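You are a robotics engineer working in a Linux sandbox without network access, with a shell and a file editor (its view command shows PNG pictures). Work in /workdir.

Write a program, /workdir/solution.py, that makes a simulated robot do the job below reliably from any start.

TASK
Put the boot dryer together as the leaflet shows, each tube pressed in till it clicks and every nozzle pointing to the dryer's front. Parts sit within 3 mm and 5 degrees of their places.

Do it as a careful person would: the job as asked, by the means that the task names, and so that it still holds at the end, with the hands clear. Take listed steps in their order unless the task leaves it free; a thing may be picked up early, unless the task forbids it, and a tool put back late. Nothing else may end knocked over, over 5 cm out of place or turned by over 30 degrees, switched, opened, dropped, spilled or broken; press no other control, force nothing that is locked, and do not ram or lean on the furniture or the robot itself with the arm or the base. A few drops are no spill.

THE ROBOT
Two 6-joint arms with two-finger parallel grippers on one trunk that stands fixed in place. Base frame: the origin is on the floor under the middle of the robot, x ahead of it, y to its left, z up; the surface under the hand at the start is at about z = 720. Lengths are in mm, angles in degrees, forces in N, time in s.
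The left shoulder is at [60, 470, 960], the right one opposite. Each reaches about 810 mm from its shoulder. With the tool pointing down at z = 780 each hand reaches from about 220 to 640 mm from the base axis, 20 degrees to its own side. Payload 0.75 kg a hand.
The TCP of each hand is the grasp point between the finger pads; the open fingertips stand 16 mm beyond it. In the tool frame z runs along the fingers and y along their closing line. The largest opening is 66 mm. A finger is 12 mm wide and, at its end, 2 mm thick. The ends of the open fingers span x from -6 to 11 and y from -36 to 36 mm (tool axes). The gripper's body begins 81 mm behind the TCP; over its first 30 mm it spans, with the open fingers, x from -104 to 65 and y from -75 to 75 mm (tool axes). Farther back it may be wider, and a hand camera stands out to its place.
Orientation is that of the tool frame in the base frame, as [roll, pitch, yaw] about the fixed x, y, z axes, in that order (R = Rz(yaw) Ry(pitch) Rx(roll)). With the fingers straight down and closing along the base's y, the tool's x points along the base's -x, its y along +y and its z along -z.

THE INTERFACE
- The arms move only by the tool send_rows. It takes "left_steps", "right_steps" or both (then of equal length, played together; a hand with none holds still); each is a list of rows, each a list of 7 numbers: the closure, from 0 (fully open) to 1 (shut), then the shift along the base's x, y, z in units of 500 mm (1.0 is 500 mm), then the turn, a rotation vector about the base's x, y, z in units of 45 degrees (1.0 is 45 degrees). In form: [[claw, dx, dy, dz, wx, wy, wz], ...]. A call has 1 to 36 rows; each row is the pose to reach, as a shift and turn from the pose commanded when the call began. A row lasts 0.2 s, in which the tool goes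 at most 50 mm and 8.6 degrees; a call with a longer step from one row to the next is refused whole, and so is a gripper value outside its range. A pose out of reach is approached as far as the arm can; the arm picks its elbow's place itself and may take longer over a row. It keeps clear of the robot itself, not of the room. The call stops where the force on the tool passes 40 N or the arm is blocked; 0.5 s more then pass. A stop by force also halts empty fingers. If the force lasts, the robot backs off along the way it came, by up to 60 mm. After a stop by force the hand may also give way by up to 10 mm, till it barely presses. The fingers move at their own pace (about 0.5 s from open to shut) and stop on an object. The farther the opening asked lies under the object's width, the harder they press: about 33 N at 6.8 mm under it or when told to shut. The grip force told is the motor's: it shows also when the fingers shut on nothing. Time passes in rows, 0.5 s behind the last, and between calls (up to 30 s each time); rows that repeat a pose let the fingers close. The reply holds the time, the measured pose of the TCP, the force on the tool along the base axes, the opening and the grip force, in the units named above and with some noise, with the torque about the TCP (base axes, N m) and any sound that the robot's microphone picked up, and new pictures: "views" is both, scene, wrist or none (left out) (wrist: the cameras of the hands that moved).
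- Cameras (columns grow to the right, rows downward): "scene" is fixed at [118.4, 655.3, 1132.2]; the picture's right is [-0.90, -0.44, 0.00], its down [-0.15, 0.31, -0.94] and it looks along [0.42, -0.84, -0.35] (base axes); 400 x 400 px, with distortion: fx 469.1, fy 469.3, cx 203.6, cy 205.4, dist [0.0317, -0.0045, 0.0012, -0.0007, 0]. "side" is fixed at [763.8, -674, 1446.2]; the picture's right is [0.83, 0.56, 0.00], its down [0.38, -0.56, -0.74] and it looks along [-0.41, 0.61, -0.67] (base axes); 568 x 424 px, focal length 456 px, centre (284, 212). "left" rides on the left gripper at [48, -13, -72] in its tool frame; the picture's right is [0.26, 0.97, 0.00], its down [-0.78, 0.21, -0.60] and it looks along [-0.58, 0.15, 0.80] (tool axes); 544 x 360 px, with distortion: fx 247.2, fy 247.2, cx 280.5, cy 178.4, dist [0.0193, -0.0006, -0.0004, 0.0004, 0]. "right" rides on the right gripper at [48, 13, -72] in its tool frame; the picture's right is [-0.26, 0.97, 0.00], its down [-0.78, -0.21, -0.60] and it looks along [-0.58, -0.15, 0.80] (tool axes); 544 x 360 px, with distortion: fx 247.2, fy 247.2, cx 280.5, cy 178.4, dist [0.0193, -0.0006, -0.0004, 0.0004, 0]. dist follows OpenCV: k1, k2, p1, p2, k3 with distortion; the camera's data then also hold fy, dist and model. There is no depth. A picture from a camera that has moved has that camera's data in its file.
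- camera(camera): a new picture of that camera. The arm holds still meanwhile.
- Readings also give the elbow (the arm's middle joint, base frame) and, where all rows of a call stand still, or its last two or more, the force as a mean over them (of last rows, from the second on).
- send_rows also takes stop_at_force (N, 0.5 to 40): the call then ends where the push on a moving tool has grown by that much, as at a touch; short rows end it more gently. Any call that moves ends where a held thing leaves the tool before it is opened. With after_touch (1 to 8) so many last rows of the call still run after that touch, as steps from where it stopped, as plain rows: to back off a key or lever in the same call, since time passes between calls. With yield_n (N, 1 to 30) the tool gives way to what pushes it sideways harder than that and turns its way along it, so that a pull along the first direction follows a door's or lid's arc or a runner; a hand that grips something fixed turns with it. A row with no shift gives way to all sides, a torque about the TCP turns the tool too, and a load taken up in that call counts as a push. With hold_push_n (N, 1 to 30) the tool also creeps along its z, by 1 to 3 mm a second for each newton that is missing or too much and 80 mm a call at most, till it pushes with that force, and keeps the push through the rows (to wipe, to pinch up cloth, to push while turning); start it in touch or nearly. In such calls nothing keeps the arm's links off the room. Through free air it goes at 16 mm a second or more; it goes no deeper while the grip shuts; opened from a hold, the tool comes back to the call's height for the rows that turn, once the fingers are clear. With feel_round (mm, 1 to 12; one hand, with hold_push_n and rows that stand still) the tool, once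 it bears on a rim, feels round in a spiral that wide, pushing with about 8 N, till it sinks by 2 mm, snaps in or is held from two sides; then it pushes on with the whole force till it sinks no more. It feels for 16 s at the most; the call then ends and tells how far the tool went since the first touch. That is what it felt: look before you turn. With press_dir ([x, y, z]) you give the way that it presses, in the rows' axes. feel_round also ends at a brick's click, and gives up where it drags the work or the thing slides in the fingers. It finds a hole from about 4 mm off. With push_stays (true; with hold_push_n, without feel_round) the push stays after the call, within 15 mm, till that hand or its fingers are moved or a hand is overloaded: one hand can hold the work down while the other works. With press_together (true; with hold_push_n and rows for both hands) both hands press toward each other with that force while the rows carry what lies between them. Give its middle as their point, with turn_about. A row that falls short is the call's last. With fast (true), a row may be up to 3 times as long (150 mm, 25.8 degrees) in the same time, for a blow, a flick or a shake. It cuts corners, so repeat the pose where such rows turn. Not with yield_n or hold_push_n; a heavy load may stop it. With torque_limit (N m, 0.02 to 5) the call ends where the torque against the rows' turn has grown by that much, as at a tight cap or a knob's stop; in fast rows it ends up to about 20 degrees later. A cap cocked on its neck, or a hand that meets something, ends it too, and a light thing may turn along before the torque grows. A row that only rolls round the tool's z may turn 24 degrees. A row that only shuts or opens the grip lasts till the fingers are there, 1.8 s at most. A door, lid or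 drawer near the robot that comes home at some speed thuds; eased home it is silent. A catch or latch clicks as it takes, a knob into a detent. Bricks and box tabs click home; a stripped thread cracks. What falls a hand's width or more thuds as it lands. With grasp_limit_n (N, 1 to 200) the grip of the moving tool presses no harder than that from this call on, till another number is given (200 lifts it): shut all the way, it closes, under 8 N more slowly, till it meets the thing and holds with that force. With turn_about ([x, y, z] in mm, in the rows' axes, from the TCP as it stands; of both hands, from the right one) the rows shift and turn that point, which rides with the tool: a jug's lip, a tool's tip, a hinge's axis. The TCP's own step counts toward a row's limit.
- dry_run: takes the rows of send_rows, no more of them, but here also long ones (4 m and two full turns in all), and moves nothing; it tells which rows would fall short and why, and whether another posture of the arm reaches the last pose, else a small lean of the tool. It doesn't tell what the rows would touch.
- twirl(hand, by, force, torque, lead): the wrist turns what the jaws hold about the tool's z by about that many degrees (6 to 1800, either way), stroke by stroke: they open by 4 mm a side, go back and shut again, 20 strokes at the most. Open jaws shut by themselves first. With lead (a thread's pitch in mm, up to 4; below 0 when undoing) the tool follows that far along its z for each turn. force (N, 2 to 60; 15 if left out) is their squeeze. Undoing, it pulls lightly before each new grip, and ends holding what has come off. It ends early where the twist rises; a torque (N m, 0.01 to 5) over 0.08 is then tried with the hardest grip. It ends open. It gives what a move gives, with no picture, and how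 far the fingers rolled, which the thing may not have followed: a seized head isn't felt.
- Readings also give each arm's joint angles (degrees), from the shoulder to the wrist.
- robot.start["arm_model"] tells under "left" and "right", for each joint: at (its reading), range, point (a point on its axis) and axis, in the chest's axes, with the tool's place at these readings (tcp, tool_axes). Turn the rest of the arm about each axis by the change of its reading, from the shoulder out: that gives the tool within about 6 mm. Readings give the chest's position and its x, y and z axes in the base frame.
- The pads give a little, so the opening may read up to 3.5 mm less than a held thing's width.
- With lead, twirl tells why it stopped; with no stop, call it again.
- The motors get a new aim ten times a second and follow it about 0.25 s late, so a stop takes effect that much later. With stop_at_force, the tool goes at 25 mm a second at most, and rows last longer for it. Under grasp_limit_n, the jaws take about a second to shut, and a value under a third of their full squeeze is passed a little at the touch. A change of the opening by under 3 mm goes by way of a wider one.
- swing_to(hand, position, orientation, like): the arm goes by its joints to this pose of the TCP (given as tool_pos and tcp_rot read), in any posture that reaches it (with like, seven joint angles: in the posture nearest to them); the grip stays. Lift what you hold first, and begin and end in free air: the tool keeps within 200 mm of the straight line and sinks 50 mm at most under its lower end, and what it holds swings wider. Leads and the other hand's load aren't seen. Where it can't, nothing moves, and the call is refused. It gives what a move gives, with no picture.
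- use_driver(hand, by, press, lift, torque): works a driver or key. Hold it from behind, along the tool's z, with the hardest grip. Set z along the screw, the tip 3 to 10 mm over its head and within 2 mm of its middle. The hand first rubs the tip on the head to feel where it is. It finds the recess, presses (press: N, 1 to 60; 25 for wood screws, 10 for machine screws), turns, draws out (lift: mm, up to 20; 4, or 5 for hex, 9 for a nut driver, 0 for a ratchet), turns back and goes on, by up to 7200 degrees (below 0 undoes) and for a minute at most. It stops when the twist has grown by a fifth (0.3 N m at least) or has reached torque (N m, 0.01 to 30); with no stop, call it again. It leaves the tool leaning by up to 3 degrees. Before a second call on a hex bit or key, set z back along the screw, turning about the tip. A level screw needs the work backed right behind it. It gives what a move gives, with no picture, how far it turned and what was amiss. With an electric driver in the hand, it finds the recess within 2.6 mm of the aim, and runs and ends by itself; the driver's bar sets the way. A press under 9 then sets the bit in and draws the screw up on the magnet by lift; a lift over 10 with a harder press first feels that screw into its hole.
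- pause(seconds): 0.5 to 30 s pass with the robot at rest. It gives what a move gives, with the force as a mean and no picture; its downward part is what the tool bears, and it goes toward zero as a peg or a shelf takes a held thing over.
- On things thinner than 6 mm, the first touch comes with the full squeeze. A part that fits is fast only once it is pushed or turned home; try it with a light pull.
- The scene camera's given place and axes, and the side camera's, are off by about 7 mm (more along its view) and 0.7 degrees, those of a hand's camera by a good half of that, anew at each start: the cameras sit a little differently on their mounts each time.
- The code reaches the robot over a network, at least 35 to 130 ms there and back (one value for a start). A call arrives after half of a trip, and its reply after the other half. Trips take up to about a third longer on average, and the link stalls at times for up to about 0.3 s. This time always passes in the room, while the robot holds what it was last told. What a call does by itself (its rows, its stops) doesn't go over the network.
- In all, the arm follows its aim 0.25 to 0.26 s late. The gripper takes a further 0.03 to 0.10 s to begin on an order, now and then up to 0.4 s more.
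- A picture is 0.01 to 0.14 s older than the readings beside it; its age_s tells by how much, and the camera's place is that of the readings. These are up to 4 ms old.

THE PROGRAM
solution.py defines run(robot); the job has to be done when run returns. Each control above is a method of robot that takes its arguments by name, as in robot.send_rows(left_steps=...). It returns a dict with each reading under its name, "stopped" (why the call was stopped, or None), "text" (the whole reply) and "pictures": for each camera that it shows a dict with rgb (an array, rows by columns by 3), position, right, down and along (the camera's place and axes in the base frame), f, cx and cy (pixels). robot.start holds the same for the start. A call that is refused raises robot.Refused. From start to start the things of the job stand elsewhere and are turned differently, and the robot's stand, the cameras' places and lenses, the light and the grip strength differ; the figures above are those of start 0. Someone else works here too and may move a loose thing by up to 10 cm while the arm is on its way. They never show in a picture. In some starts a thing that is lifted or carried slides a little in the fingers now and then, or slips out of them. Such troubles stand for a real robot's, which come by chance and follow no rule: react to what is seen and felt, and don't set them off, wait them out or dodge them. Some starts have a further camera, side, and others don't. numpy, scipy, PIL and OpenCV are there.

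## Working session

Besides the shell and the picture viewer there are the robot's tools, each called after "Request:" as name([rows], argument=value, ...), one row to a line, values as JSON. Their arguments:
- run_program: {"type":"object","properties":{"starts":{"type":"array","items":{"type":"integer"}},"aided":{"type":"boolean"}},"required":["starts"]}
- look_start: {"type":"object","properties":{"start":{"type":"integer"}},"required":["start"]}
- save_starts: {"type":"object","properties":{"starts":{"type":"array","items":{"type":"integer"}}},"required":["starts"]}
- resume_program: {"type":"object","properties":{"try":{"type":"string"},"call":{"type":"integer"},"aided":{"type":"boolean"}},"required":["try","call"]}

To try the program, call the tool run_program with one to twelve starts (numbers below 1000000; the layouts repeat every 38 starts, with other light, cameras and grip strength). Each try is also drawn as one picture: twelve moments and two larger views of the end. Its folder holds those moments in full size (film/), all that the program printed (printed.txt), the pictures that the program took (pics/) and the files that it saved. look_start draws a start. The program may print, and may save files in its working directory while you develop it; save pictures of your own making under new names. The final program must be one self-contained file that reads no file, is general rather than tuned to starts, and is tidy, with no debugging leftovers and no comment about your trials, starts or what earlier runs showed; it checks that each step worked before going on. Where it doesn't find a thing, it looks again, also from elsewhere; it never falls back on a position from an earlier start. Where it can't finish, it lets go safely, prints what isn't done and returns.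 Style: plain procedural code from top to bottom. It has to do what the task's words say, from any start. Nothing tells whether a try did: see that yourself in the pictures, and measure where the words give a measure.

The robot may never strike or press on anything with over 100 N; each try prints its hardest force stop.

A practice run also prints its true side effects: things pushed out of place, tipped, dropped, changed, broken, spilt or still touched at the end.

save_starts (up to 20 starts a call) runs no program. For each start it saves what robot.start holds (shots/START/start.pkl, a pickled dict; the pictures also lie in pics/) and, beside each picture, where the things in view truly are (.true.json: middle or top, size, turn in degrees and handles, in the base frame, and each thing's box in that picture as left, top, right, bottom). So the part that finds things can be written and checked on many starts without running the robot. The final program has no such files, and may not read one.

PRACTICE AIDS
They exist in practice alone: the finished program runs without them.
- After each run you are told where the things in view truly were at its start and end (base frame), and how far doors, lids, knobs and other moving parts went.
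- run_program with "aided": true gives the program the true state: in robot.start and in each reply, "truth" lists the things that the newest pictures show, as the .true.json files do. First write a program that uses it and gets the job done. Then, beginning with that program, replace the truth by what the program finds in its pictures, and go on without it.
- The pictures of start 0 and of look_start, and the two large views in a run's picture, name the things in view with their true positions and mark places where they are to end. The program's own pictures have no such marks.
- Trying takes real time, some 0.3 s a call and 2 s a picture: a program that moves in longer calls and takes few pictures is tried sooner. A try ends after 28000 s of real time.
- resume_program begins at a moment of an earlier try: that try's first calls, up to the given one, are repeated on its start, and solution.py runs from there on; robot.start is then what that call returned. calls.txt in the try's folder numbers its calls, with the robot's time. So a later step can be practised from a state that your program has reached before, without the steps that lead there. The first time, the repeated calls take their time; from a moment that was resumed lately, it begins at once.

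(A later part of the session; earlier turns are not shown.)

```bash
cd /workdir; cat src/g_find.py src/h_job.py
```

```text
# ---------------------------------------------------------------- finding the board and the parts

TABLE_HEIGHT = 720
MESH["board and base"] = join([MESH["board"], MESH["base"]])
LYING = {"long": [about_y(90)], "short": [about_y(90)],
         "orange": [about((1, 0, 0), 90), about((1, 0, 0), -90), about_y(-65)],
         "teal": [about((1, 0, 0), 90), about((1, 0, 0), -90), about_y(-73)]}
SPOTS = [(0, 270, -75), (0, 270, -15), (0, -270, 75), (0, -270, 15), (-120, 130, -40), (-120, -130, 40), (0, 0, 0),
         (-130, 330, -40), (-130, -330, 40), (90, 130, -20), (90, -130, 20), (0, 430, 0), (0, -430, 0)]     # x, y, azimuth


def shift_scores(view, kind, pose, shifts, blur, count=70):
    """How well a thing's outline lies on a picture's edges, for each of many shifts of its pose."""
    pose = view["camera"] @ pose
    line = outline(view, MESH[kind], pose, 4.0)
    line = subset(line, ~hidden_by(line["at"] + 0.4 * line["out"], MESH[kind], pose))
    some = subset(line, slice(None, None, len(line["at"]) // count + 1))
    points = some["at"] + (shifts @ view["camera"][:3, :3].T)[:, None]
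    return edge_scores(view, points, some["along"], blur) / max(len(some["at"]), 1)


def fit_pose(views, kind, pose, doubt, others=()):
    """Fits one thing to pictures whose cameras are known. Returns its pose and each picture's match and size."""
    start, prior = pose, inv(doubt)
    for reach in (4, 3, 2, 1.5, 1.2, 1):
        known, pull, quality = prior.copy(), -prior @ untwist(inv(start) @ pose), []
        for view in views:
            seen = view["camera"] @ pose
            line, = seen_outlines(view, [(kind, seen)], [(thing["kind"], view["camera"] @ thing["pose"]) for thing in others])
            offset, weight = match_edges(view, line, reach)
            motion = pixel_motion(view, line, seen)
            known += (motion.T * weight * EDGE_WEIGHT) @ motion
            pull += (motion.T * weight * EDGE_WEIGHT) @ offset
            quality.append((weight.sum(), len(weight)))
        pose = pose @ twist(np.linalg.solve(known, pull))
    return pose, np.array(quality)


def board_in(picture):
    """The board's pose in the robot's frame as one picture shows it, and how well it matches there."""
    view = dict(make_view(picture), camera=inv(camera_pose(picture)))
    shifts = grid(np.arange(-70, 71, 7), np.arange(-70, 71, 7), [0])
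    guesses = [frame(about_z(yaw), (x, y, TABLE_HEIGHT + MAT_OVER_TABLE))
               for x, y, yaw in grid((330, 470, 610), (-210, -70, 70, 210), np.arange(-30, 31, 3))]
    scores = np.array([shift_scores(view, "board and base", pose, shifts, 3, 250) for pose in guesses])
    fits = [fit_pose([view], "board and base", shifted(guesses[k], shifts[scores[k].argmax()]), spread(12, 12, 8, 1, 1, 2))
            for k in np.argsort(-scores.max(1))[:5]]
    pose, ((matched, count),) = max(fits, key=lambda fit: fit[1][0, 0] / (fit[1][0, 1] + 100))
    return pose, matched / (count + 100)


def find_board():
    """Finds the board with one camera after another, then again with the hands raised; returns whether it did."""
    pictures = NOW["reply"]["pictures"]
    for swivel in (None, 30, 55):
        if swivel:
            for hand in SIDE:
                follow(hand, [np.r_[read_joints(hand)[0], PARKED[1:]], PARKED])
            follow("right", [PARKED + (swivel, 15, 0, 0, -15, 0)])
            pictures = {name: NOW["robot"].camera(camera=name)["pictures"][name] for name in pictures}
        for name in [name for name in ("side", "scene", "right", "left") if name in pictures]:
            pose, match = board_in(pictures[name])
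            if match > 0.45:
                NOW["stand"] = inv(frame(about_z(heading(pose[:3, 0])), (*pose[:2, 3], TABLE_HEIGHT + MAT_OVER_TABLE)))
                return True
    return False


def colour_share(view, kind, points):
    """How many of these points (..., points, 3) show a nozzle's colour; tubes and base have none to go by."""
    red, green, blue = np.moveaxis(view["level"][pixel_index(view, project(view, points @ view["camera"][:3, :3].T + view["camera"][:3, 3]))], -1, 0)
    shown = (red - green > 0.36) & (green - blue > 0.3) if kind == "orange" else (green - red > 0.4) & (np.abs(green - blue) < 0.25)
    return shown.mean(-1) if kind in NOZZLE_BEND else np.ones(shown.shape[:-1])


def floor_height(points):
    on_mat = (np.abs(points[:, :2] - MAT_MIDDLE) < np.add(MAT_HALF, 5)).all(1)
    on_base = (np.abs(place(inv(THINGS[1]["pose"]), points)[:, :2]) < BASE_HALF).all(1) & (THINGS[1]["state"] != "lost")
    return np.where(on_base, BASE_TOP, np.where(on_mat, 0, -MAT_OVER_TABLE))


def stored_guesses(kind):
    """Pairs of a pose and shifts of it: the base in the board's middle, tubes on pegs, nozzles in holders."""
    if kind in NOZZLE_BEND:
        return [(frame(about_z(yaw), (*at, 2.5)), np.zeros((1, 3))) for at in HOLDERS for yaw in range(0, 360, 15)]
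    return [(frame(at=(*at, 0)), np.zeros((1, 3))) for at in (PEGS if kind in TUBE_LENGTH else [(0, 0)])]


def loose_guesses(kind, views):
    """Pairs of a pose and shifts of it, for every way in which a thing may stand or lie where these pictures look."""
    if kind == "base":
        shifts = grid(np.arange(-60, 61, 5), np.arange(-60, 61, 5), [0])
        return [(frame(about_z(yaw), (x, y, 0)), shifts) for x, y, yaw in grid((-60, 60), (-60, 60), np.arange(-45, 46, 3))]
    yaws = range(0, 360, 15 if kind in NOZZLE_BEND else 8)
    turns = [about_z(yaw) @ lying for lying in LYING[kind] for yaw in yaws]
    turns += [about_z(yaw) for yaw in (yaws if kind in NOZZLE_BEND else [0])]
    guesses = []
    for cell in grid(np.arange(-200, 141, 110), np.arange(-440, 441, 110), [0]):
        spots = cell + grid(np.arange(-55, 55, 5), np.arange(-55, 55, 5), [0.0])
        spots[:, 2] = floor_height(spots)
        middles = spots[:, None] + [20 * UP, 40 * UP]
        spots = spots[np.sum([colour_share(view, kind, middles) * in_sight(view, place(view["camera"], spots + 20 * UP))
                              for view in views], axis=0) > 0]
        for rotation in turns if len(spots) else []:
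            middle, low = rotation @ SECTIONS[kind][:, 0].mean(0), (MESH[kind]["points"] @ rotation[2]).min()
            guesses.append((frame(rotation, spots.mean(0) - [*middle[:2], low]), spots - spots.mean(0)))
    return guesses


def unexplained(view):
    """The view without the edges that belong to known things."""
    taken = np.zeros(view["blind"].shape, np.uint8)
    for line in seen_outlines(view, [(thing["kind"], view["camera"] @ thing["pose"]) for thing in known_things()]):
        taken[pixel_index(view, project(view, line["at"]))] = 1
    return dict(view, maps={}, blind=view["blind"] | (cv2.dilate(taken, np.ones((5, 5))) > 0))


def best_guess(views, kind, guesses):
    """Fits the most promising guesses; returns the best pose that stands clear of known things, and its match."""
    masked, ranked = [unexplained(view) for view in views], []
    middles = SECTIONS[kind][1::2, 0] if kind in SECTIONS else np.zeros((1, 3))
    for pose, shifts in guesses:
        scores = sum(shift_scores(view, kind, pose, shifts, 2) + 0.5 * colour_share(view, kind, place(pose, middles) + shifts[:, None])
                     for view in masked)
        ranked.append((scores.max(), shifted(pose, shifts[scores.argmax()])))
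    solids = [solid for thing in known_things()[1:] for solid in solids_of(thing)]
    poses = [pose for _, pose in sorted(ranked, key=lambda pair: -pair[0])[:40]
             if gaps(pose[None], np.c_[middles, np.full(len(middles), 8)], solids)[0] > 0]
    best = None, 0
    for pose in poses[:6]:
        doubt = spread(4, 4, 0.2, 0.1, 0.1, 2) if kind == "base" else spread(4, 4, 2, 4, 4, 8)
        pose, quality = fit_pose(views, kind, pose, doubt, known_things())
        colour = max(colour_share(view, kind, place(pose, middles)) for view in views)
        match = quality[:, 0].sum() / (quality[:, 1].sum() + 15) * min(1, 2 * colour)
        best = max(best, (pose, match), key=lambda pair: pair[1])
    return best


def find_lost(views, anywhere):
    """Seeks the lost things in these pictures, where they are stored or anywhere, and takes the surest first."""
    for kinds in (["base"], NOZZLE_BEND, TUBE_LENGTH):
        while lost := {thing["kind"]: thing for thing in THINGS if thing["state"] == "lost" and thing["kind"] in kinds}:
            finds = {kind: best_guess(views, kind, loose_guesses(kind, views) if anywhere else stored_guesses(kind)) for kind in lost}
            kind = max(finds, key=lambda kind: finds[kind][1] * (1.15 if kind == "long" else 1))
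            pose, match = finds[kind]
            if match < 0.5:
                break
            for thing in THINGS:
                if kind == "base" and thing["state"] in ("fast", "fitted"):
                    thing["pose"] = pose @ inv(lost[kind]["pose"]) @ thing["pose"]
            lost[kind].update(pose=pose, state="loose", doubt=spread(1, 1, 0.1, 0.05, 0.05, 0.3) if kind == "base" else spread(1.5, 1.5, 1, 1.5, 1.5, 3))


def look_over(spot, azimuth, distance=330):
    """Takes a picture of a point from above, with whichever hand does that best; returns the view or None."""
    options = []
    for hand, tilt in [(hand, tilt) for hand in SIDE for tilt in (0, 15, 30, 45)]:
        tools = pointing(YAWS, tilt, spot) @ frame(at=distance * about_y(-20)[:, 2] * -1 + (-45, 0, 78))
        costs = pose_costs(hand, tools, room_solids(), load=ARMS[hand]["holds"]) + tilt / 15 + np.abs(wrapped(YAWS - azimuth)) / 30
        options.append((costs.min() + 2 * (spot[1] * SIDE[hand] > 0), hand, tools[costs.argmin()]))
    cost, hand, tool = min(options, key=lambda option: option[0])
    return look(hand) if np.isfinite(cost) and travel(hand, tool) else None


def lost_things():
    return [thing for thing in THINGS if thing["state"] == "lost"]


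def survey(spots, least):
    """Looks over one spot after another, at least so many, till nothing is lost; returns whether that is so."""
    views = []
    for count, (x, y, azimuth) in enumerate(spots, 1):
        view = look_over(np.array([x, y, 30.0]), azimuth)
        views += [view] if view else []
        if views and count >= least:
            find_lost(views, anywhere=False)
            find_lost(views[-4:], anywhere=True)
            if not lost_things():
                return True
    return False


def seek_lost():
    """Looks for what is lost, first round the place where it was last seen."""
    x, y, _ = lost_things()[0]["pose"][:3, 3]
    azimuth = heading(np.array([x, y]) - place(NOW["stand"], shoulder("left" if y > 0 else "right"))[:2])
    return survey([(x, y, azimuth - 35), (x, y, azimuth + 35)] + sorted(SPOTS, key=lambda spot: np.hypot(spot[0] - x, spot[1] - y)), 2)

# ---------------------------------------------------------------- taking a part and setting it in


def is_there(view, thing):
    """Whether a thing matches the picture just taken, if need be after fitting it anew with more freedom."""
    for wider in (spread(3, 3, 2, 3, 3, 6), spread(8, 8, 5, 8, 8, 15)):
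        if thing["count"] < 25 or thing["match"] > 0.55:
            break
        before = dict(thing)
        thing["doubt"] = wider * spread(1, 1, 0.05, 0.02, 0.02, 0.3) if thing["kind"] == "base" else wider
        learn_from(view)
        if thing["match"] < before["match"] + 0.05:
            thing.update(before)
    return thing["count"] < 25 or thing["match"] > FAIR_MATCH


def holding(hand):
    return 30 < read_opening(hand) < 43 and ARMS[hand]["claw"] == 1


def check_load(hand, freedom=1.0):
    """Sees how the held part lies in the fingers now. Returns the view, or None if the part has left the hand."""
    part = ARMS[hand]["holds"]
    part["doubt"] = part["doubt"] + spread(0.7, 0.7, 1, 1, 1, 1) * freedom ** 2
    view = look(hand)
    if not holding(hand):
        return None
    is_there(view, part)
    return view


def let_go(hand):
    """Opens the hand, backs it off and sees where the part stands."""
    part = ARMS[hand]["holds"]
    if part:
        part.update(pose=true_tool(hand) @ part["grip"], state="loose" if holding(hand) else "lost", doubt=spread(1.5, 1.5, 2, 1.5, 1.5, 3))
    ARMS[hand]["holds"] = None
    set_claw(hand, 0)
    if not go_straight(hand, backed(true_tool(hand), STAND_OFF), 0.6):
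        go_straight(hand, shifted(true_tool(hand), RAISE * UP), 0.6)
    if part and part["state"] == "loose" and not is_there(look(hand), part):
        part["state"] = "lost"


def take(plan):
    """Closes the hand on the part, watching it on the way in, and lifts it; returns whether the hand holds it."""
    hand, part = plan["hand"], plan["part"]
    if not travel(hand, backed(part["pose"] @ plan["tool"], STAND_OFF)):
        return False
    for back, within in ((STAND_OFF, 4), (STAND_OFF / 2, 2), (0, 1.2)):
        reached = settle(hand, backed(part["pose"] @ plan["tool"], back), within, 0.6)
        if not is_there(look(hand), part):
            part["state"] = "lost"
        if not reached or part["state"] == "lost":
            go_straight(hand, backed(true_tool(hand), STAND_OFF - back), 0.6)
            return False
    settle(hand, part["pose"] @ plan["tool"], 1.2)
    set_claw(hand, 1)
    part.update(grip=inv(true_tool(hand)) @ part["pose"], state="held")
    ARMS[hand]["holds"] = part
    if check_load(hand, 2) and go_straight(hand, shifted(true_tool(hand), RAISE * UP), 0.3) and check_load(hand, 1.5):
        return True
    let_go(hand)
    return False


def tool_over(hand, seat, yaw, height):
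    """The tool's pose that holds the part upright, with this yaw, so high over its place on the seat."""
    return seat_pose(seat) @ frame(about_z(yaw), height * UP) @ inv(ARMS[hand]["holds"]["grip"])


def offset_from(seat, pose):
    return place(inv(seat_pose(seat)), pose[:3, 3])


def load_offset(hand, seat):
    return offset_from(seat, true_tool(hand) @ ARMS[hand]["holds"]["grip"])


def hover(hand, seat, yaw):
    """Brings the held part's foot just over the seat's rim, by sight; returns whether it is there."""
    if not travel(hand, tool_over(hand, seat, yaw, RAISE + 10)):
        return False
    for height, within in ((None, None), (16, 1.5), (5, 0.7), (5, 0.7)):
        if height and not settle(hand, tool_over(hand, seat, yaw, seat["depth"] + height), within, 0.5):
            return False
        view = check_load(hand, 0.5 if height else 1.5)
        if view is None:
            return False
        if seat["on"]["kind"] != "board" and not is_there(view, seat["on"]):
            THINGS[1]["state"] = "lost"
            return False
        if height == 5 and norm(load_offset(hand, seat)[:2]) < 0.8:
            break
    return True


def lower(hand, seat, yaw):
    """Lowers the held part in small steps till it clicks or goes no deeper; returns how high over its place it is."""
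    clicks, lag = NOW["clicks"], 0
    while holding(hand) and NOW["clicks"] == clicks:
        height = load_offset(hand, seat)[2]
        if lag > (12 if seat["clicks"] and height < 8 else 6) or height < -6:
            break
        inside = height < seat["depth"] - 3 or lag > 0
        stopped = not go_straight(hand, shifted(true_tool(hand), -3 * UP) if inside else tool_over(hand, seat, yaw, height - 3))
        lag = max(lag + 2 - (height - load_offset(hand, seat)[2]), 0)
        if stopped:
            break
    if lag > 2:
        send(hand, [np.r_[lag * UP, 0, 0, 0]])
    return load_offset(hand, seat)[2]


def insert(hand, seat, yaw):
    """Sets the held part into its seat, feeling round for the hole if it lands on the rim; returns whether it is in."""
    clicks = NOW["clicks"]
    if lower(hand, seat, yaw) > 6 and holding(hand) and NOW["clicks"] == clicks:
        send(hand, [np.zeros(6)] * 3, hold_push_n=8, feel_round=4, press_dir=[0, 0, -1])
        if NOW["clicks"] == clicks:
            lower(hand, seat, yaw)
    if seat["clicks"]:
        return NOW["clicks"] > clicks
    return holding(hand) and load_offset(hand, seat)[2] < 6


def set_down(plan):
    """Carries the held part to its goal, or to a seat on the way there, and lets it go; returns that seat or None."""
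    hand, part = plan["hand"], plan["part"]
    for _ in range(5):
        if THINGS[1]["state"] == "lost":
            seek_lost()
        if not holding(hand):
            break
        choice = choose_seat(hand, plan)
        if choice is None:
            seats = plan["seats"][:1] + spare_seats(part["kind"])
            plan = dict(plan, seats=seats, standing=finishing_costs(part, seats)[0])
        elif hover(hand, *choice):
            if insert(hand, *choice):
                let_go(hand)
                return choice[0]
            go_straight(hand, shifted(true_tool(hand), RAISE * UP), 0.3)
    let_go(hand)
    return None


# ---------------------------------------------------------------- the job


def sits_right(part, seat, within):
    """Whether a part stands upright in its seat and, if it is a nozzle, points to the front within so many degrees."""
    turned = abs(heading((inv(seat_pose(seat)) @ part["pose"])[:3, 0])) if part["kind"] in NOZZLE_BEND else 0
    return part["state"] != "lost" and norm(offset_from(seat, part["pose"])) < 3 and lean(part["pose"]) < 4 and turned < within


def fill(seat, kind):
    """Brings a part of this kind into the seat; returns that part, or None."""
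    for attempt in range(9):
        if lost_things():
            seek_lost()
        plans = [plan_move(part, seat) for part in THINGS if part["kind"] == kind and part["state"] == "loose"]
        plan = min(plans, key=lambda plan: plan["cost"], default=None)
        if plan is None or not np.isfinite(plan["cost"]):
            return None
        part = plan["part"]
        reached = set_down(plan) if take(plan) else None
        if reached is seat and (seat["clicks"] or sits_right(part, seat, 2.5)):
            part["state"] = "fast" if seat["clicks"] else "fitted"
            return part
        part["failures"] += reached is None
    return None


def begin(robot):
    """Finds the board, calibrates both hands' cameras and finds the parts; returns whether the board was found."""
    NOW.update(robot=robot, reply=robot.start, clicks=0)
    for hand in SIDE:
        set_up_arm(hand)
        ARMS[hand]["mount"], _ = calibrate_mount(hand, make_view(robot.start["pictures"][hand]))
    if not find_board():
        return False
    THINGS[:] = [dict(kind=kind, pose=np.eye(4), state="lost", failures=0) for kind in ["board", "base", *SECTIONS, *SECTIONS]]
    THINGS[0].update(state="loose", doubt=spread(*[0.001] * 6))
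    THINGS[1].update(state="loose", doubt=spread(0.5, 0.5, 0.1, 0.05, 0.05, 0.2))
    survey(SPOTS, 4)
    return True


def run(robot):
    if not begin(robot):
        print("Not done: the work board was not found, so nothing was put together.")
        return
    for tube_kind, nozzle_kind in (("long", "orange"), ("short", "teal")):
        tubes = [fill(socket_seat(at), tube_kind) for at in SOCKETS[tube_kind][::-1]]
        if None in tubes:
            print("Not done:", tube_kind)
            break
        nozzles = [fill(tube_seat(tube), nozzle_kind) for tube in tubes[::-1]]
        if None in nozzles:
            print("Not done:", nozzle_kind)
            break
    for hand in SIDE:
        park(hand)
```

```bash
cd /workdir; cat dev/harness.py dev/build.sh solution.py tools/ov.py; ls runs/012_start4 | head -50; cat runs/012_start4/printed.txt | head -50
```

```text
"""Dev only: logs every call, picture and step of a run."""
import pickle,time,copy,traceback,numpy as np,cv2
T0=time.process_time();np.set_printoptions(suppress=True,linewidth=250,formatter=dict(float=lambda x:f'{x:.1f}'))
def say(*a):
    with open('dbg.txt','a') as f: print(*[round(x,2)+0. if isinstance(x,float) else x for x in a],file=f)
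class Spy:
    def __init__(s,robot): s.robot=robot;s.start=robot.start;s.Refused=robot.Refused;s.n=0;s.truth=robot.start.get('truth');s.board=None;s.note()
    def note(s):
        for t in s.truth or []:
            if 'board' in t['name']: s.board=np.array([t['centre'][0]+30,t['centre'][1],731.5])
    def __getattr__(s,name):
        def call(**kw):
            r=getattr(s.robot,name)(**kw);s.n+=1;s.truth=r.get('truth',s.truth);s.note()
            h='left' if 'left_steps' in kw or kw.get('hand')=='left' else 'right'
            if name!='camera' and 't' in r:
                extra=[l for l in r['text'].split('\n') if not l.startswith(('left_','right_','chest','t:')) and 'joints allow' not in l]
                say(f'    #{s.n} mv',h[0],r['t'],len(kw.get(h+'_steps',[])),np.array(r[h+'_tool_pos']),'F',np.array(r[h+'_force']),'w',r[h+'_grip_width'],'q',np.round(np.delete(r[h+'_joint angles'],2)).astype(int),{k:v for k,v in kw.items() if 'steps' not in k} or '',('!! '+str(extra)) if extra else '')
            return r
        return call
def pose_of(S,t):
    if t['state']!='held': return t['pose']
    h=[h for h in S.SIDE if S.ARMS[h]['holds'] is t][0];return S.true_tool(h)@t['grip']
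def err(S,spy,t):
    c=[u for u in spy.truth or [] if t['kind'] in u['name']]
    if not c or spy.board is None or t['kind']=='board': return ''
    P=S.MESH[t['kind']]['points'];pose=pose_of(S,t);m=S.place(pose,(P.min(0)+P.max(0))/2*(1 if t['kind']!='base' else 0)+(0 if t['kind']!='base' else np.array([0,0,37.5])))
    u=min(c,key=lambda u:S.norm(u['centre']-spy.board-m));d=m-(u['centre']-spy.board)
    y=S.wrapped(S.heading(pose[:3,0])-u['yaw']-90)
    return '('+','.join(f'{x:.0f}' for x in d)+(f' y{y:.1f}' if t['kind'] not in S.TUBE_LENGTH else '')+(f" t{S.lean(pose):.0f}/{u['tilt']:.0f}" if u['tilt'] or S.lean(pose)>1 else '')+')'
def overlay(S,view,name):
    arm=S.ARMS[view['hand']];things=S.known_things(view['hand'])
    lines=S.seen_outlines(view,[(t['kind'],view['mount']@t['grip'] if t is arm['holds'] else view['camera']@t['pose']) for t in things])
    s=1.5;im=cv2.resize(view['rgb'][:,:,::-1],None,fx=s,fy=s,interpolation=cv2.INTER_CUBIC)
    for l in lines:
        for p in S.project(view,l['at']): cv2.circle(im,tuple(int(x) for x in np.round((p+.5)*s-.5)),0,(255,0,255),-1)
    cv2.putText(im,name,(5,530),0,.7,(0,255,0),2);cv2.imwrite(f'ov_{name}.jpg',im,[1,88])
def brief(S,x):
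    if isinstance(x,dict):
        if 'kind' in x: return f"{x['kind']}@{x['pose'][:3,3]}"
        if 'clicks' in x: return f"seat{S.seat_pose(x)[:3,3]}"
        if 'tool' in x and 'part' in x:
            T=x['tool'];return f"plan({x['cost']:.1f} {x['hand']} {brief(S,x['part'])} h{T[2,3]:.0f} t{180-S.lean(T):.0f} rel{S.heading(T[:3,2]-T[:3,0]):.0f})"
        return 'view'
    if isinstance(x,(tuple,list)): return '['+' '.join(brief(S,y) for y in x[:2])+']'
    if isinstance(x,np.ndarray) and x.shape==(4,4): return f'{x[:3,3]}y{S.heading(x[:3,0]):.0f}t{S.lean(x):.0f}'
    if isinstance(x,float): return f'{x:.2f}'
    return str(x)
def watch(S,robot):
    spy=Spy(robot);learn=S.learn_from
    def learn2(view):
        h=view['hand'];t0=S.true_tool(h)
        pickle.dump(dict(view={k:v for k,v in view.items() if k not in('level','slopes','maps','blind','holds','rgb')},jpg=cv2.imencode('.png',view['rgb'])[1],blind=np.packbits(view['blind']),THINGS=S.THINGS,ARMS=S.ARMS,stand=S.NOW['stand'],reply={k:v for k,v in S.NOW['reply'].items() if k!='pictures'},board=spy.board,truth=spy.truth),open(f'st_{spy.n:03d}.pkl','wb'))
        v=learn(view);overlay(S,view,f'{spy.n:03d}')
        say(f'   #{spy.n} look',h[0],'' if v['sure'] else 'UNSURE',S.difference(view['tool'],t0),' '.join(f"{t['kind'][:2]}{'*' if t['state']=='held' else ''}:{t['match']:.2f}/{t['count']}"+(err(S,spy,t) if t['count']>60 else '') for t in S.known_things(h) if t.get('count',0)>15))
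        return v
    S.learn_from=learn2
    def wrap(name,before):
        f=getattr(S,name)
        def g(*a,**k):
            args=' '.join(brief(S,x) for x in a if not isinstance(x,(Spy,list)))
            if before: say('>',name,args,'cpu',round(time.process_time()-T0))
            r=f(*a,**k)
            if not before or name in('fill','survey'): say(' <',name,args,'=',brief(S,r),(S.load_offset(a[0],a[1]) if name in('hover','lower','insert') and S.ARMS[a[0]]['holds'] else ''),(S.offset_from(a[1],a[0]['pose']),round(S.heading(a[0]['pose'][:3,0]),1),round(S.lean(a[0]['pose']),1)) if name=='sits_right' else '')
            return r
        setattr(S,name,g)
    for n in ('fill','take','set_down','survey','let_go','look_over'): wrap(n,True)
    for n in ('board_in','best_guess','choose_seat','hover','lower','insert','sits_right'): wrap(n,False)
    for n in ('travel','go_straight','settle','is_there','clear_way'):
        def wrap2(n=n,f=getattr(S,n)):
            def g(*a,**k):
                r=f(*a,**k)
                if r is None or (isinstance(r,(bool,np.bool_)) and not r): say(' !! FAILED',n,' '.join(brief(S,x) for x in a))
                return r
            setattr(S,n,g)
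        wrap2()
    return spy
def main(S,robot):
    try: S.run(watch(S,robot))
    except Exception: say(traceback.format_exc());raise
    finally: say('END cpu',round(time.process_time()-T0))
cd /workdir; cat src/*.py > dev/core.py
import sys;sys.path.insert(0,'/workdir/dev')
import core,harness
def run(robot): harness.main(core,robot)
import sys,cv2,numpy as np,glob
d=sys.argv[1];ims=[cv2.imread(glob.glob(f'runs/{d}*/ov_{int(n):03d}.jpg')[0]) for n in sys.argv[2:]]
if len(ims)%2: ims.append(ims[0]*0)
cv2.imwrite('v/o.jpg',np.vstack([np.hstack(ims[i:i+2]) for i in range(0,len(ims),2)]),[1,92])
calls.txt
dbg.txt
film
film.png
ov_004.jpg
ov_007.jpg
ov_011.jpg
ov_014.jpg
ov_017.jpg
ov_019.jpg
ov_021.jpg
ov_024.jpg
ov_027.jpg
ov_029.jpg
ov_031.jpg
ov_033.jpg
ov_037.jpg
ov_041.jpg
ov_044.jpg
ov_047.jpg
ov_049.jpg
ov_053.jpg
ov_056.jpg
ov_059.jpg
ov_062.jpg
ov_065.jpg
ov_069.jpg
ov_072.jpg
ov_074.jpg
ov_080.jpg
ov_083.jpg
ov_086.jpg
ov_089.jpg
ov_092.jpg
ov_096.jpg
ov_099.jpg
ov_101.jpg
ov_107.jpg
ov_110.jpg
ov_113.jpg
ov_116.jpg
ov_119.jpg
ov_123.jpg
ov_126.jpg
ov_128.jpg
ov_130.jpg
ov_133.jpg
ov_136.jpg
ov_139.jpg
ov_142.jpg
Not done: long
```

```bash
cd /workdir; ls runs/012_start4/* | head -30; wc runs/012_start4/dbg.txt; cut -c1-220 runs/012_start4/dbg.txt | head -150
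```

```text
runs/012_start4/calls.txt
runs/012_start4/dbg.txt
runs/012_start4/film.png
runs/012_start4/ov_004.jpg
runs/012_start4/ov_007.jpg
runs/012_start4/ov_011.jpg
runs/012_start4/ov_014.jpg
runs/012_start4/ov_017.jpg
runs/012_start4/ov_019.jpg
runs/012_start4/ov_021.jpg
runs/012_start4/ov_024.jpg
runs/012_start4/ov_027.jpg
runs/012_start4/ov_029.jpg
runs/012_start4/ov_031.jpg
runs/012_start4/ov_033.jpg
runs/012_start4/ov_037.jpg
runs/012_start4/ov_041.jpg
runs/012_start4/ov_044.jpg
runs/012_start4/ov_047.jpg
runs/012_start4/ov_049.jpg
runs/012_start4/ov_053.jpg
runs/012_start4/ov_056.jpg
runs/012_start4/ov_059.jpg
runs/012_start4/ov_062.jpg
runs/012_start4/ov_065.jpg
runs/012_start4/ov_069.jpg
runs/012_start4/ov_072.jpg
runs/012_start4/ov_074.jpg
runs/012_start4/ov_080.jpg
runs/012_start4/ov_083.jpg
  374  5899 33581 runs/012_start4/dbg.txt
 < board_in view = [[474.6 20.5 744.1]y0t1 0.50]  
> survey 4 cpu 12
> look_over [0.0 270.0 30.0] -75 cpu 12
    #1 mv r 17.9 19 [276.9 -469.8 1131.8] F [4.0 -0.2 6.6] w 66.1 q [ -1 -35 109   1  91  -1]  
    #2 mv l 21.7 16 [463.1 353.0 999.4] F [2.6 0.2 4.8] w 66.0 q [ 16  13  84   1  84 -64]  
    #3 mv l 22.7 2 [462.8 354.3 998.3] F [11.7 -2.7 1.9] w 66.0 q [ 16  12  86   0  82 -64]  
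   #4 look l  [5.1 0.2 0.3 1.8 -1.8 -2.5] bo:0.70/228 ba:0.74/319(-0,-0,0 y0.0)
   #4 look l  [-0.1 0.1 -0.1 0.0 -0.0 0.0] bo:0.70/228 ba:0.74/319(-0,-0,0 y-0.0)
> look_over [0.0 270.0 30.0] -15 cpu 17
    #5 mv l 30.0 13 [408.5 313.9 1001.5] F [10.7 -4.0 0.9] w 66.0 q [24  6 93  0 82  6]  
    #6 mv l 31.0 2 [407.1 311.7 999.8] F [11.0 -5.5 2.4] w 66.0 q [23  6 94  2 82  6]  
   #7 look l  [-0.4 0.1 0.2 0.0 0.1 0.1] bo:0.78/70 ba:0.76/84(-0,-0,0 y-0.0)
   #7 look l  [-0.0 -0.1 0.0 0.0 0.0 0.0] bo:0.78/70 ba:0.75/83(-0,-0,0 y-0.0)
> look_over [0.0 -270.0 30.0] 75 cpu 19
    #8 mv l 37.3 13 [277.9 470.6 1128.3] F [5.2 -1.2 4.4] w 66.0 q [ -1 -35 110   1  90  -1]  
    #9 mv r 41.0 15 [454.3 -314.9 991.9] F [-8.5 -4.1 -0.9] w 66.1 q [ 21  14  84   0  83 -49]  
    #10 mv r 42.0 2 [453.6 -309.3 998.0] F [2.4 -0.1 -5.2] w 66.1 q [ 22  14  84   0  83 -48]  
   #11 look r  [5.7 -1.2 -0.6 -0.6 0.8 2.9] bo:0.71/376 ba:0.73/321(-0,-0,0 y-0.0)
   #11 look r  [0.0 0.0 0.0 -0.0 -0.0 0.0] bo:0.72/375 ba:0.73/321(-0,-0,0 y0.0)
> look_over [0.0 -270.0 30.0] 15 cpu 24
    #12 mv r 49.3 13 [406.1 -255.3 1002.2] F [9.7 5.4 1.8] w 66.1 q [33 10 88 -2 82 26]  
    #13 mv r 50.3 2 [405.4 -259.5 1001.4] F [9.9 6.1 2.3] w 66.1 q [31  9 90  0 81 25]  
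   #14 look r  [0.7 -0.1 -0.1 -0.2 -0.1 0.1] bo:0.65/354 ba:0.83/53
   #14 look r  [0.1 0.1 0.0 -0.0 0.0 0.0] bo:0.64/354 ba:0.83/53
 < best_guess orange = [[-59.8 -319.2 2.9]y61t0 0.70]  
 < best_guess teal = [[-59.9 -215.6 3.2]y-26t0 0.69]  
 < best_guess orange = [[54.8 -215.6 2.3]y35t0 0.62]  
 < best_guess teal = [[-59.9 -215.6 3.2]y-26t0 0.69]  
 < best_guess orange = [[54.8 -215.6 2.3]y35t0 0.62]  
 < best_guess teal = [[55.4 -319.9 2.3]y-49t1 0.64]  
 < best_guess orange = [[54.8 -215.6 2.3]y35t0 0.62]  
 < best_guess long = [[-61.0 214.9 0.1]y0t0 0.76]  
 < best_guess short = [[54.6 214.6 0.1]y1t1 0.72]  
 < best_guess long = [[54.6 320.2 0.1]y1t0 0.75]  
 < best_guess short = [[-60.6 319.9 -0.5]y-0t0 0.75]  
 < best_guess short = [[-60.6 319.9 -0.5]y-0t0 0.75]  
 < best_guess short = [[54.6 214.6 0.1]y1t1 0.72]  
 < survey 4 = True  
> fill seat[41.8 -75.0 58.2] long cpu 78
> take plan(1.3 left long@[54.6 320.2 0.1] h42 t60 rel-90) cpu 82
    #15 mv r 83.7 14 [277.8 -469.2 1129.0] F [5.5 1.4 3.6] w 66.1 q [  0 -35 109   0  90   0]  
    #16 mv l 89.2 24 [553.6 405.9 963.2] F [-11.0 -2.7 1.1] w 66.0 q [ -13   29   86   62   78 -132]  
   #17 look l  [-1.9 1.1 -0.9 0.0 -0.4 -0.2] bo:0.81/100 ba:0.72/212(-0,-0,0 y0.0) lo:0.93/96(-1,1,1) or:0.83/22 lo:0.75/83(-1,-1,1) or:0.73/16
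    #18 mv l 92.7 7 [534.5 404.6 815.7] F [-6.4 -0.9 3.5] w 66.0 q [ -13   48   86   63   78 -132]  
   #19 look l  [0.4 0.3 -0.2 0.1 0.1 0.0] bo:0.87/30 ba:0.74/27 lo:0.67/197(-1,0,1) lo:0.73/51 sh:0.85/25
    #20 mv l 95.3 4 [531.5 374.2 798.2] F [2.6 -0.3 2.4] w 66.0 q [ -10   49   87   65   75 -134]  
   #21 look l  [-0.4 0.3 -0.1 0.0 -0.0 0.0] bo:0.90/27 ba:0.65/28 lo:0.70/204(-0,-0,1) lo:0.75/44 sh:0.81/28
    #22 mv l 97.2 4 [531.6 347.7 781.4] F [-7.6 0.0 4.6] w 66.0 q [  -7   51   87   67   72 -134]  
    #23 mv l 98.2 2 [532.8 345.5 780.5] F [-8.1 -0.8 4.3] w 66.0 q [  -6   52   87   67   72 -134]  
   #24 look l  [-0.2 -0.1 -0.4 0.1 0.1 0.0] bo:0.84/26 ba:0.62/23 lo:0.76/189(-0,-0,1) lo:0.79/43
    #25 mv l 99.7 2 [533.8 345.2 780.7] F [5.5 0.8 -4.1] w 66.0 q [  -6   52   87   68   72 -134]  
    #26 mv l 101.1 3 [534.9 345.3 780.5] F [3.3 -0.5 0.8] w 35.8 q [  -6   52   87   68   72 -134]  
   #27 look l  [-0.0 -0.1 0.1 -0.0 0.0 -0.0] bo:0.84/25 lo*:0.74/160(-0,-1,-0) lo:0.80/56
    #28 mv l 104.6 9 [535.7 346.1 818.4] F [12.0 0.7 -9.2] w 35.8 q [  -6   47   88   67   74 -131]  
   #29 look l  [-0.0 0.0 0.2 -0.0 0.0 -0.0] bo:0.76/26 ba:0.73/20 lo*:0.51/160(0,-0,15 t1/1) lo:0.71/75(-1,-1,1)
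   #29 look l  [-0.0 0.0 0.1 -0.0 0.0 -0.0] bo:0.82/24 ba:0.74/20 lo*:0.49/159(0,0,16 t2/1) lo:0.71/76(-1,-0,1)
   #29 look l  [0.0 0.0 0.1 -0.0 0.0 -0.0] bo:0.79/25 ba:0.74/20 lo*:0.46/159(-0,1,16 t2/1) lo:0.71/78(-1,-0,1)
> set_down plan(1.3 left long@[54.8 320.0 0.0] h42 t60 rel-90) cpu 95
 < choose_seat left plan(1.3 left long@[54.8 320.0 0.0] h42 t60 rel-90) = [seat[41.8 -75.1 58.3] 10]  
    #30 mv l 115.7 21 [521.7 -51.0 945.4] F [-11.1 8.6 1.0] w 35.8 q [ 39  47  60  69  37 -85]  
   #31 look l  [0.1 -0.0 -1.3 0.2 -0.0 -0.0] lo*:0.48/160(0,0,15 t5/5) te:0.79/45 or:0.98/19
    #32 mv l 117.5 4 [519.3 -46.0 887.5] F [3.0 -2.0 3.4] w 35.0 q [ 39  51  62  72  36 -87]  
   #33 look l  [-0.2 -0.0 -0.3 -0.0 0.0 -0.0] bo:0.65/73 lo*:0.47/157(0,-1,15 t2/2) or:0.54/83(0,-1,0 y0.7) or:0.87/67(-1,1,1 y-0.0) te:0.91/25
   #33 look l  [-0.0 0.0 -0.1 -0.0 0.0 -0.0] bo:0.66/73 lo*:0.36/163(0,-1,15 t2/2) or:0.54/85(0,-0,0 y0.7) te:0.49/19 or:0.87/67(-1,1,1 y-0.1) te:0.91/25
   #33 look l  [-0.0 0.0 -0.1 -0.0 0.0 -0.0] bo:0.66/73 lo*:0.28/193(0,-1,14 t2/2) or:0.56/82(0,-1,0 y0.8) te:0.51/18 or:0.87/67(-1,1,1 y-0.0) te:0.91/25
    #34 mv l 122.9 3 [520.2 -47.0 867.9] F [-13.3 10.3 4.1] w 35.0 q [ 39  54  60  73  37 -88]  
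    #35 mv l 123.9 2 [520.5 -47.3 867.8] F [-12.3 11.1 3.0] w 35.0 q [ 39  54  60  72  37 -87]  
    #36 mv l 124.9 2 [520.3 -49.3 870.1] F [-10.7 9.1 2.2] w 35.0 q [ 39  54  59  72  37 -87]  
   #37 look l  [-0.4 -0.1 -0.4 -0.0 0.0 0.0] bo:0.74/84 ba:0.27/115(-0,-0,0 y-0.0) lo*:0.49/157(1,-1,15 t0/1) or:0.64/65(0,-1,0 y0.9) or:0.90/69(-1,1,1 y-0.0) te:0.82/53
   #37 look l  [-0.3 0.1 -0.4 -0.0 0.0 0.0] bo:0.76/81 ba:0.27/120(-0,-0,0 y-0.0) lo*:0.37/163(1,-1,15 t0/1) or:0.63/67(0,-0,0 y1.0) or:0.91/68(-1,1,1 y-0.1) te:0.78/54
   #37 look l  [-0.2 0.1 -0.2 -0.0 0.0 0.0] bo:0.76/81 ba:0.28/120(-0,-0,0 y-0.0) lo*:0.25/206(1,-1,15 t0/1) or:0.64/64(0,-0,0 y1.1) or:0.91/67(-1,1,1 y-0.1) te:0.83/53
   #37 look l  [-0.1 0.0 -0.1 -0.0 -0.0 -0.0] bo:0.78/81 ba:0.25/115(-0,-0,0 y-0.0) lo*:0.50/158(1,-1,15 t0/1) or:0.65/64(0,-0,0 y1.2) or:0.91/67(-0,1,1 y-0.1) te:0.80/55
   #37 look l  [-0.0 0.0 -0.1 -0.0 -0.0 -0.0] bo:0.79/80 ba:0.21/112(-0,-0,0 y-0.0) lo*:0.50/158(1,-1,15 t1/1) or:0.66/64(0,-0,0 y1.2) or:0.91/67(-0,1,1 y-0.1) te:0.82/55
 !! FAILED is_there view base@[-0.2 -0.0 0.1]
 < hover left seat[41.8 -75.1 58.3] 10 = False [-0.0 0.2 33.6] 
> survey 2 cpu 107
> look_over [-0.2 -0.0 30.0] 14.70 cpu 107
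    #38 mv l 141.5 26 [281.2 465.0 1142.8] F [5.7 -0.7 4.3] w 35.0 q [  2 -34 106  -1  92   1]  
    #39 mv r 147.2 25 [346.7 0.6 964.8] F [-7.3 -12.2 -2.1] w 66.1 q [ 63  35  58 -12  79  56]  
    #40 mv r 148.2 2 [349.5 1.2 973.3] F [0.4 1.2 -5.0] w 66.1 q [ 63  34  57 -12  79  57]  
   #41 look r  [1.1 0.5 0.3 -0.1 -0.1 -0.2] bo:0.71/209 or:0.72/87(0,-0,0 y0.5) te:0.73/85(0,-0,-0 y1.0) lo:0.57/30 or:0.92/22 te:0.72/118(0,-0,0 y-0.4 t1/0)
> look_over [-0.2 -0.0 30.0] 84.70 cpu 114
    #42 mv r 153.8 15 [448.4 -101.9 979.2] F [15.4 11.6 2.2] w 66.1 q [ 39  30  64  13  76 -39]  
    #43 mv r 154.8 2 [446.0 -97.9 976.7] F [13.1 11.3 2.1] w 66.1 q [ 40  28  67  11  72 -40]  
   #44 look r  [0.3 0.4 -0.2 0.1 0.0 0.1] bo:0.88/91 sh:0.67/67(-0,0,0) lo:0.74/91(-1,0,1)
 < best_guess base = [[-0.2 0.3 0.0]y0t0 0.76]  
 < survey 2 = True  
 < choose_seat left plan(1.3 left long@[54.8 320.0 0.0] h42 t60 rel-90) = [seat[42.1 -74.6 58.2] 10]  
    #45 mv r 167.3 21 [278.1 -469.5 1135.8] F [5.8 0.1 4.3] w 66.1 q [  2 -35 108  -2  91   1]  
    #46 mv l 173.2 26 [521.5 -49.8 937.9] F [-11.5 10.0 1.4] w 35.2 q [ 39  48  60  72  38 -86]  
   #47 look l  [-0.1 -0.0 -0.0 0.0 0.0 -0.0] lo*:0.47/158(0,0,15 t4/4) or:0.79/21 te:0.68/43 or:0.98/19
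    #48 mv l 174.8 3 [520.2 -48.0 890.2] F [-4.8 4.9 3.2] w 35.2 q [ 39  52  60  72  38 -86]  
   #49 look l  [-0.2 0.0 -0.0 -0.0 -0.0 -0.0] bo:0.63/63 lo*:0.50/157(1,-0,15) or:0.48/77(0,-0,0 y0.5) te:0.31/16 or:0.89/62(-1,0,1 y-0.1)
   #49 look l  [-0.1 0.0 -0.0 -0.0 -0.0 -0.0] bo:0.64/62 lo*:0.38/163(1,-0,15) or:0.47/78(0,-0,0 y0.5) te:0.31/18 or:0.89/62(-1,0,1 y-0.1)
   #49 look l  [-0.1 0.0 -0.0 -0.0 -0.0 -0.0] bo:0.63/63 lo*:0.32/163(0,-0,15) or:0.48/78(0,-0,0 y0.5) te:0.32/18 or:0.89/62(-1,0,1 y-0.1)
    #50 mv l 180.1 3 [522.0 -47.6 870.0] F [-1.6 1.8 2.9] w 35.2 q [ 39  54  60  75  37 -89]  
    #51 mv l 181.1 2 [520.8 -48.2 866.7] F [-9.9 8.0 3.4] w 35.2 q [ 39  54  60  74  37 -89]  
    #52 mv l 182.1 2 [521.0 -48.9 868.3] F [5.0 -4.4 -6.3] w 35.2 q [ 39  54  60  74  37 -89]  
   #53 look l  [0.0 -0.0 -0.1 -0.0 -0.0 0.0] bo:0.77/79 ba:0.33/117(-0,0,0 y0.2) lo*:0.50/158(0,0,14) or:0.62/63(0,-0,0 y0.5) or:0.89/68(-1,0,1 y-0.1) te:0.82/51
   #53 look l  [0.0 -0.0 -0.1 -0.0 -0.0 0.0] bo:0.77/79 ba:0.35/118(-0,0,0 y0.2) lo*:0.37/164(0,0,14) or:0.61/67(0,-0,0 y0.6) or:0.89/68(-1,0,1 y-0.1) te:0.82/51
   #53 look l  [0.0 0.0 -0.1 -0.0 -0.0 0.0] bo:0.77/79 ba:0.33/121(-0,0,0 y0.2) lo*:0.35/165(0,0,14) or:0.62/67(0,-0,0 y0.7) or:0.89/68(-1,0,1 y-0.1) te:0.84/51
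   #53 look l  [-0.0 0.0 -0.1 -0.0 -0.0 0.0] bo:0.78/78 ba:0.25/111(-0,0,0 y0.2) lo*:0.50/158(0,0,14) or:0.63/64(0,-0,1 y0.7) or:0.89/68(-1,0,1 y-0.1) te:0.83/51
   #53 look l  [0.0 0.0 -0.1 0.0 -0.0 0.0] bo:0.78/78 ba:0.25/107(-0,0,0 y0.2) lo*:0.50/157(0,0,14) or:0.63/64(0,-0,1 y0.8) or:0.89/68(-1,0,1 y-0.1) te:0.83/51
 !! FAILED is_there view base@[-0.2 0.3 0.0]
 < hover left seat[42.1 -74.6 58.2] 10 = False [-0.1 0.4 32.0] 
> survey 2 cpu 132
> look_over [-0.2 0.3 30.0] -82.41 cpu 132
    #54 mv l 193.4 13 [454.8 141.0 985.4] F [12.6 -10.1 0.3] w 35.2 q [ 34  25  71  14  75 -46]  
    #55 mv l 194.4 2 [448.4 147.0 976.8] F [13.7 -9.2 2.0] w 35.2 q [ 35  24  74  13  73 -45]  
   #56 look l  [0.1 0.2 -0.2 0.1 -0.1 0.2] bo:0.76/45 lo*:0.49/157(1,-10,9 t46/46)
> look_over [-0.2 0.3 30.0] -12.41 cpu 135
    #57 mv l 199.0 14 [348.2 49.9 973.5] F [-7.7 12.7 -4.8] w 35.2 q [ 60  27  70 -11  78  53]  
    #58 mv l 199.9 2 [352.1 46.7 975.1] F [8.4 -13.5 1.5] w 35.2 q [59 26 70 -9 75 53]  
   #59 look l  [-0.1 -0.5 0.7 -0.1 -0.1 -0.2] bo:0.83/141 lo*:0.47/157(11,-2,9 t46/46) sh:0.73/80(-0,0,0) or:0.73/92(0,-0,1 y0.6) te:0.69/68(1,-0,-0 y1.1) lo:0.81/104(-1,-0,1) te:0.74/104(0,0,0 y-0.3 t1/0)
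 < best_guess base = [[-0.5 0.3 -0.0]y0t0 0.28]  
 < best_guess base = [[-0.5 0.3 -0.0]y0t0 0.28]  
> look_over [0.0 0.0 30.0] 0 cpu 144
    #60 mv l 210.3 4 [347.0 27.2 974.0] F [-7.5 14.4 -4.4] w 35.2 q [ 61  31  62 -11  81  64]  
    #61 mv l 211.3 2 [348.8 26.2 973.9] F [-7.9 13.8 -5.6] w 35.2 q [ 61  32  61 -11  82  64]  
   #62 look l  [-0.2 -0.1 0.2 -0.0 -0.0 -0.1] bo:0.84/115 lo*:0.46/157(10,0,9 t46/46) sh:0.65/32 or:0.76/101(0,0,0 y0.3) lo:0.79/119(-1,-0,1) sh:0.64/42 te:0.76/21
 < best_guess base = [[-0.5 0.2 -0.0]y0t0 0.30]  
 < best_guess base = [[-0.5 0.2 -0.0]y0t0 0.30]  
> look_over [90.0 130.0 30.0] -20 cpu 157
    #63 mv l 226.6 10 [507.1 176.3 999.2] F [-18.2 13.3 -7.0] w 35.2 q [ 32  43  35   4 104  16]  
    #64 mv l 227.6 2 [499.6 172.3 999.0] F [21.0 -14.0 5.9] w 35.2 q [ 33  40  41   3 100  15]  
   #65 look l  [0.2 0.1 0.1 0.1 -0.0 -0.1] bo:0.88/88 lo*:0.45/157(12,-4,7 t61/61) sh:0.62/61(-1,-0,0)
 < best_guess base = [[-0.3 0.2 0.0]y0t0 0.40]  
 < best_guess base = [[-0.3 0.2 0.0]y0t0 0.40]  
> look_over [90.0 -130.0 30.0] 20 cpu 173
    #66 mv l 252.6 20 [277.3 472.2 1138.6] F [5.5 0.8 6.6] w 35.2 q [ -1 -35 108   1  92  -1]  
    #67 mv r 257.0 19 [441.1 -152.4 969.3] F [-7.5 -7.9 -1.3] w 66.1 q [42 20 82 -6 65 26]  
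    #68 mv r 258.0 2 [443.8 -149.9 976.3] F [10.0 9.9 1.0] w 66.1 q [42 19 82 -6 64 26]  
   #69 look r  [-0.8 -0.7 0.3 0.0 -0.1 -0.0] bo:0.84/175 or:0.75/145(-0,0,1 y0.2) te:0.77/117(1,-1,-0 y0.7)
 < best_guess base = [[-0.2 0.1 0.0]y0t0 0.45]  
 < best_guess base = [[-0.1 0.1 0.0]y-0t0 0.53]  
 < survey 2 = True  
 < choose_seat left plan(1.3 left long@[54.8 320.0 0.0] h42 t60 rel-90) = [seat[41.9 -74.9 58.3] 10]  
    #70 mv r 284.1 20 [279.1 -468.3 1135.2] F [5.2 0.5 4.1] w 66.1 q [  0 -35 108   0  91   0]  
    #71 mv l 290.0 26 [522.3 -49.6 938.7] F [-11.2 8.3 1.9] w 35.2 q [ 38  48  60  73  39 -88]  
   #72 look l  [0.1 -0.1 0.1 -0.0 -0.0 0.1] lo*:0.41/157(-2,1,14 t4/4) or:0.80/18 te:0.63/41 or:0.97/17
    #73 mv l 291.7 3 [521.9 -48.4 888.9] F [-10.2 8.2 2.8] w 35.2 q [ 38  53  60  73  38 -88]  
   #74 look l  [-0.1 0.0 0.1 -0.0 0.0 -0.0] bo:0.68/59 lo*:0.49/160(-0,-1,15 t1/1) or:0.56/70(0,0,0 y0.2) te:0.30/16 or:0.90/61(-1,0,1 y-0.1)
   #74 look l  [-0.1 0.0 0.0 -0.0 0.0 -0.0] bo:0.67/59 lo*:0.36/185(-0,-1,15 t1/1) or:0.55/71(0,0,0 y0.2) te:0.29/16 or:0.90/61(-1,0,1 y-0.1)
   #74 look l  [-0.1 0.0 0.0 -0.0 0.0 -0.0] bo:0.67/59 lo*:0.24/199(-0,-1,15 t1/1) or:0.56/70(0,0,0 y0.2) te:0.31/16 or:0.90/61(-0,0,1 y-0.1)
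    #75 mv l 297.4 3 [519.7 -50.4 872.5] F [-6.0 3.6 3.0] w 35.0 q [ 38  55  60  77  39 -92]  
    #76 mv l 298.4 2 [519.8 -50.6 868.2] F [-0.4 1.0 3.2] w 35.0 q [ 38  55  60  78  39 -93]  
    #77 mv l 299.4 2 [522.1 -49.0 866.0] F [2.7 -3.3 -5.4] w 35.0 q [ 38  55  60  77  38 -92]  
    #78 mv l 300.4 2 [521.2 -49.3 867.2] F [6.7 -5.8 -7.7] w 35.0 q [ 38  55  59  77  38 -92]  
    #79 mv l 301.4 2 [521.8 -49.5 870.7] F [13.6 -11.8 -7.5] w 35.0 q [ 38  55  59  78  39 -93]  
   #80 look l  [-0.1 -0.1 -0.0 -0.0 -0.0 -0.0] bo:0.74/73 ba:0.24/104(-0,0,0 y-0.0) lo*:0.49/160(0,-0,14 t0/1) or:0.49/69(0,0,0 y0.2) or:0.89/68(-0,0,1 y-0.1) te:0.87/42
```

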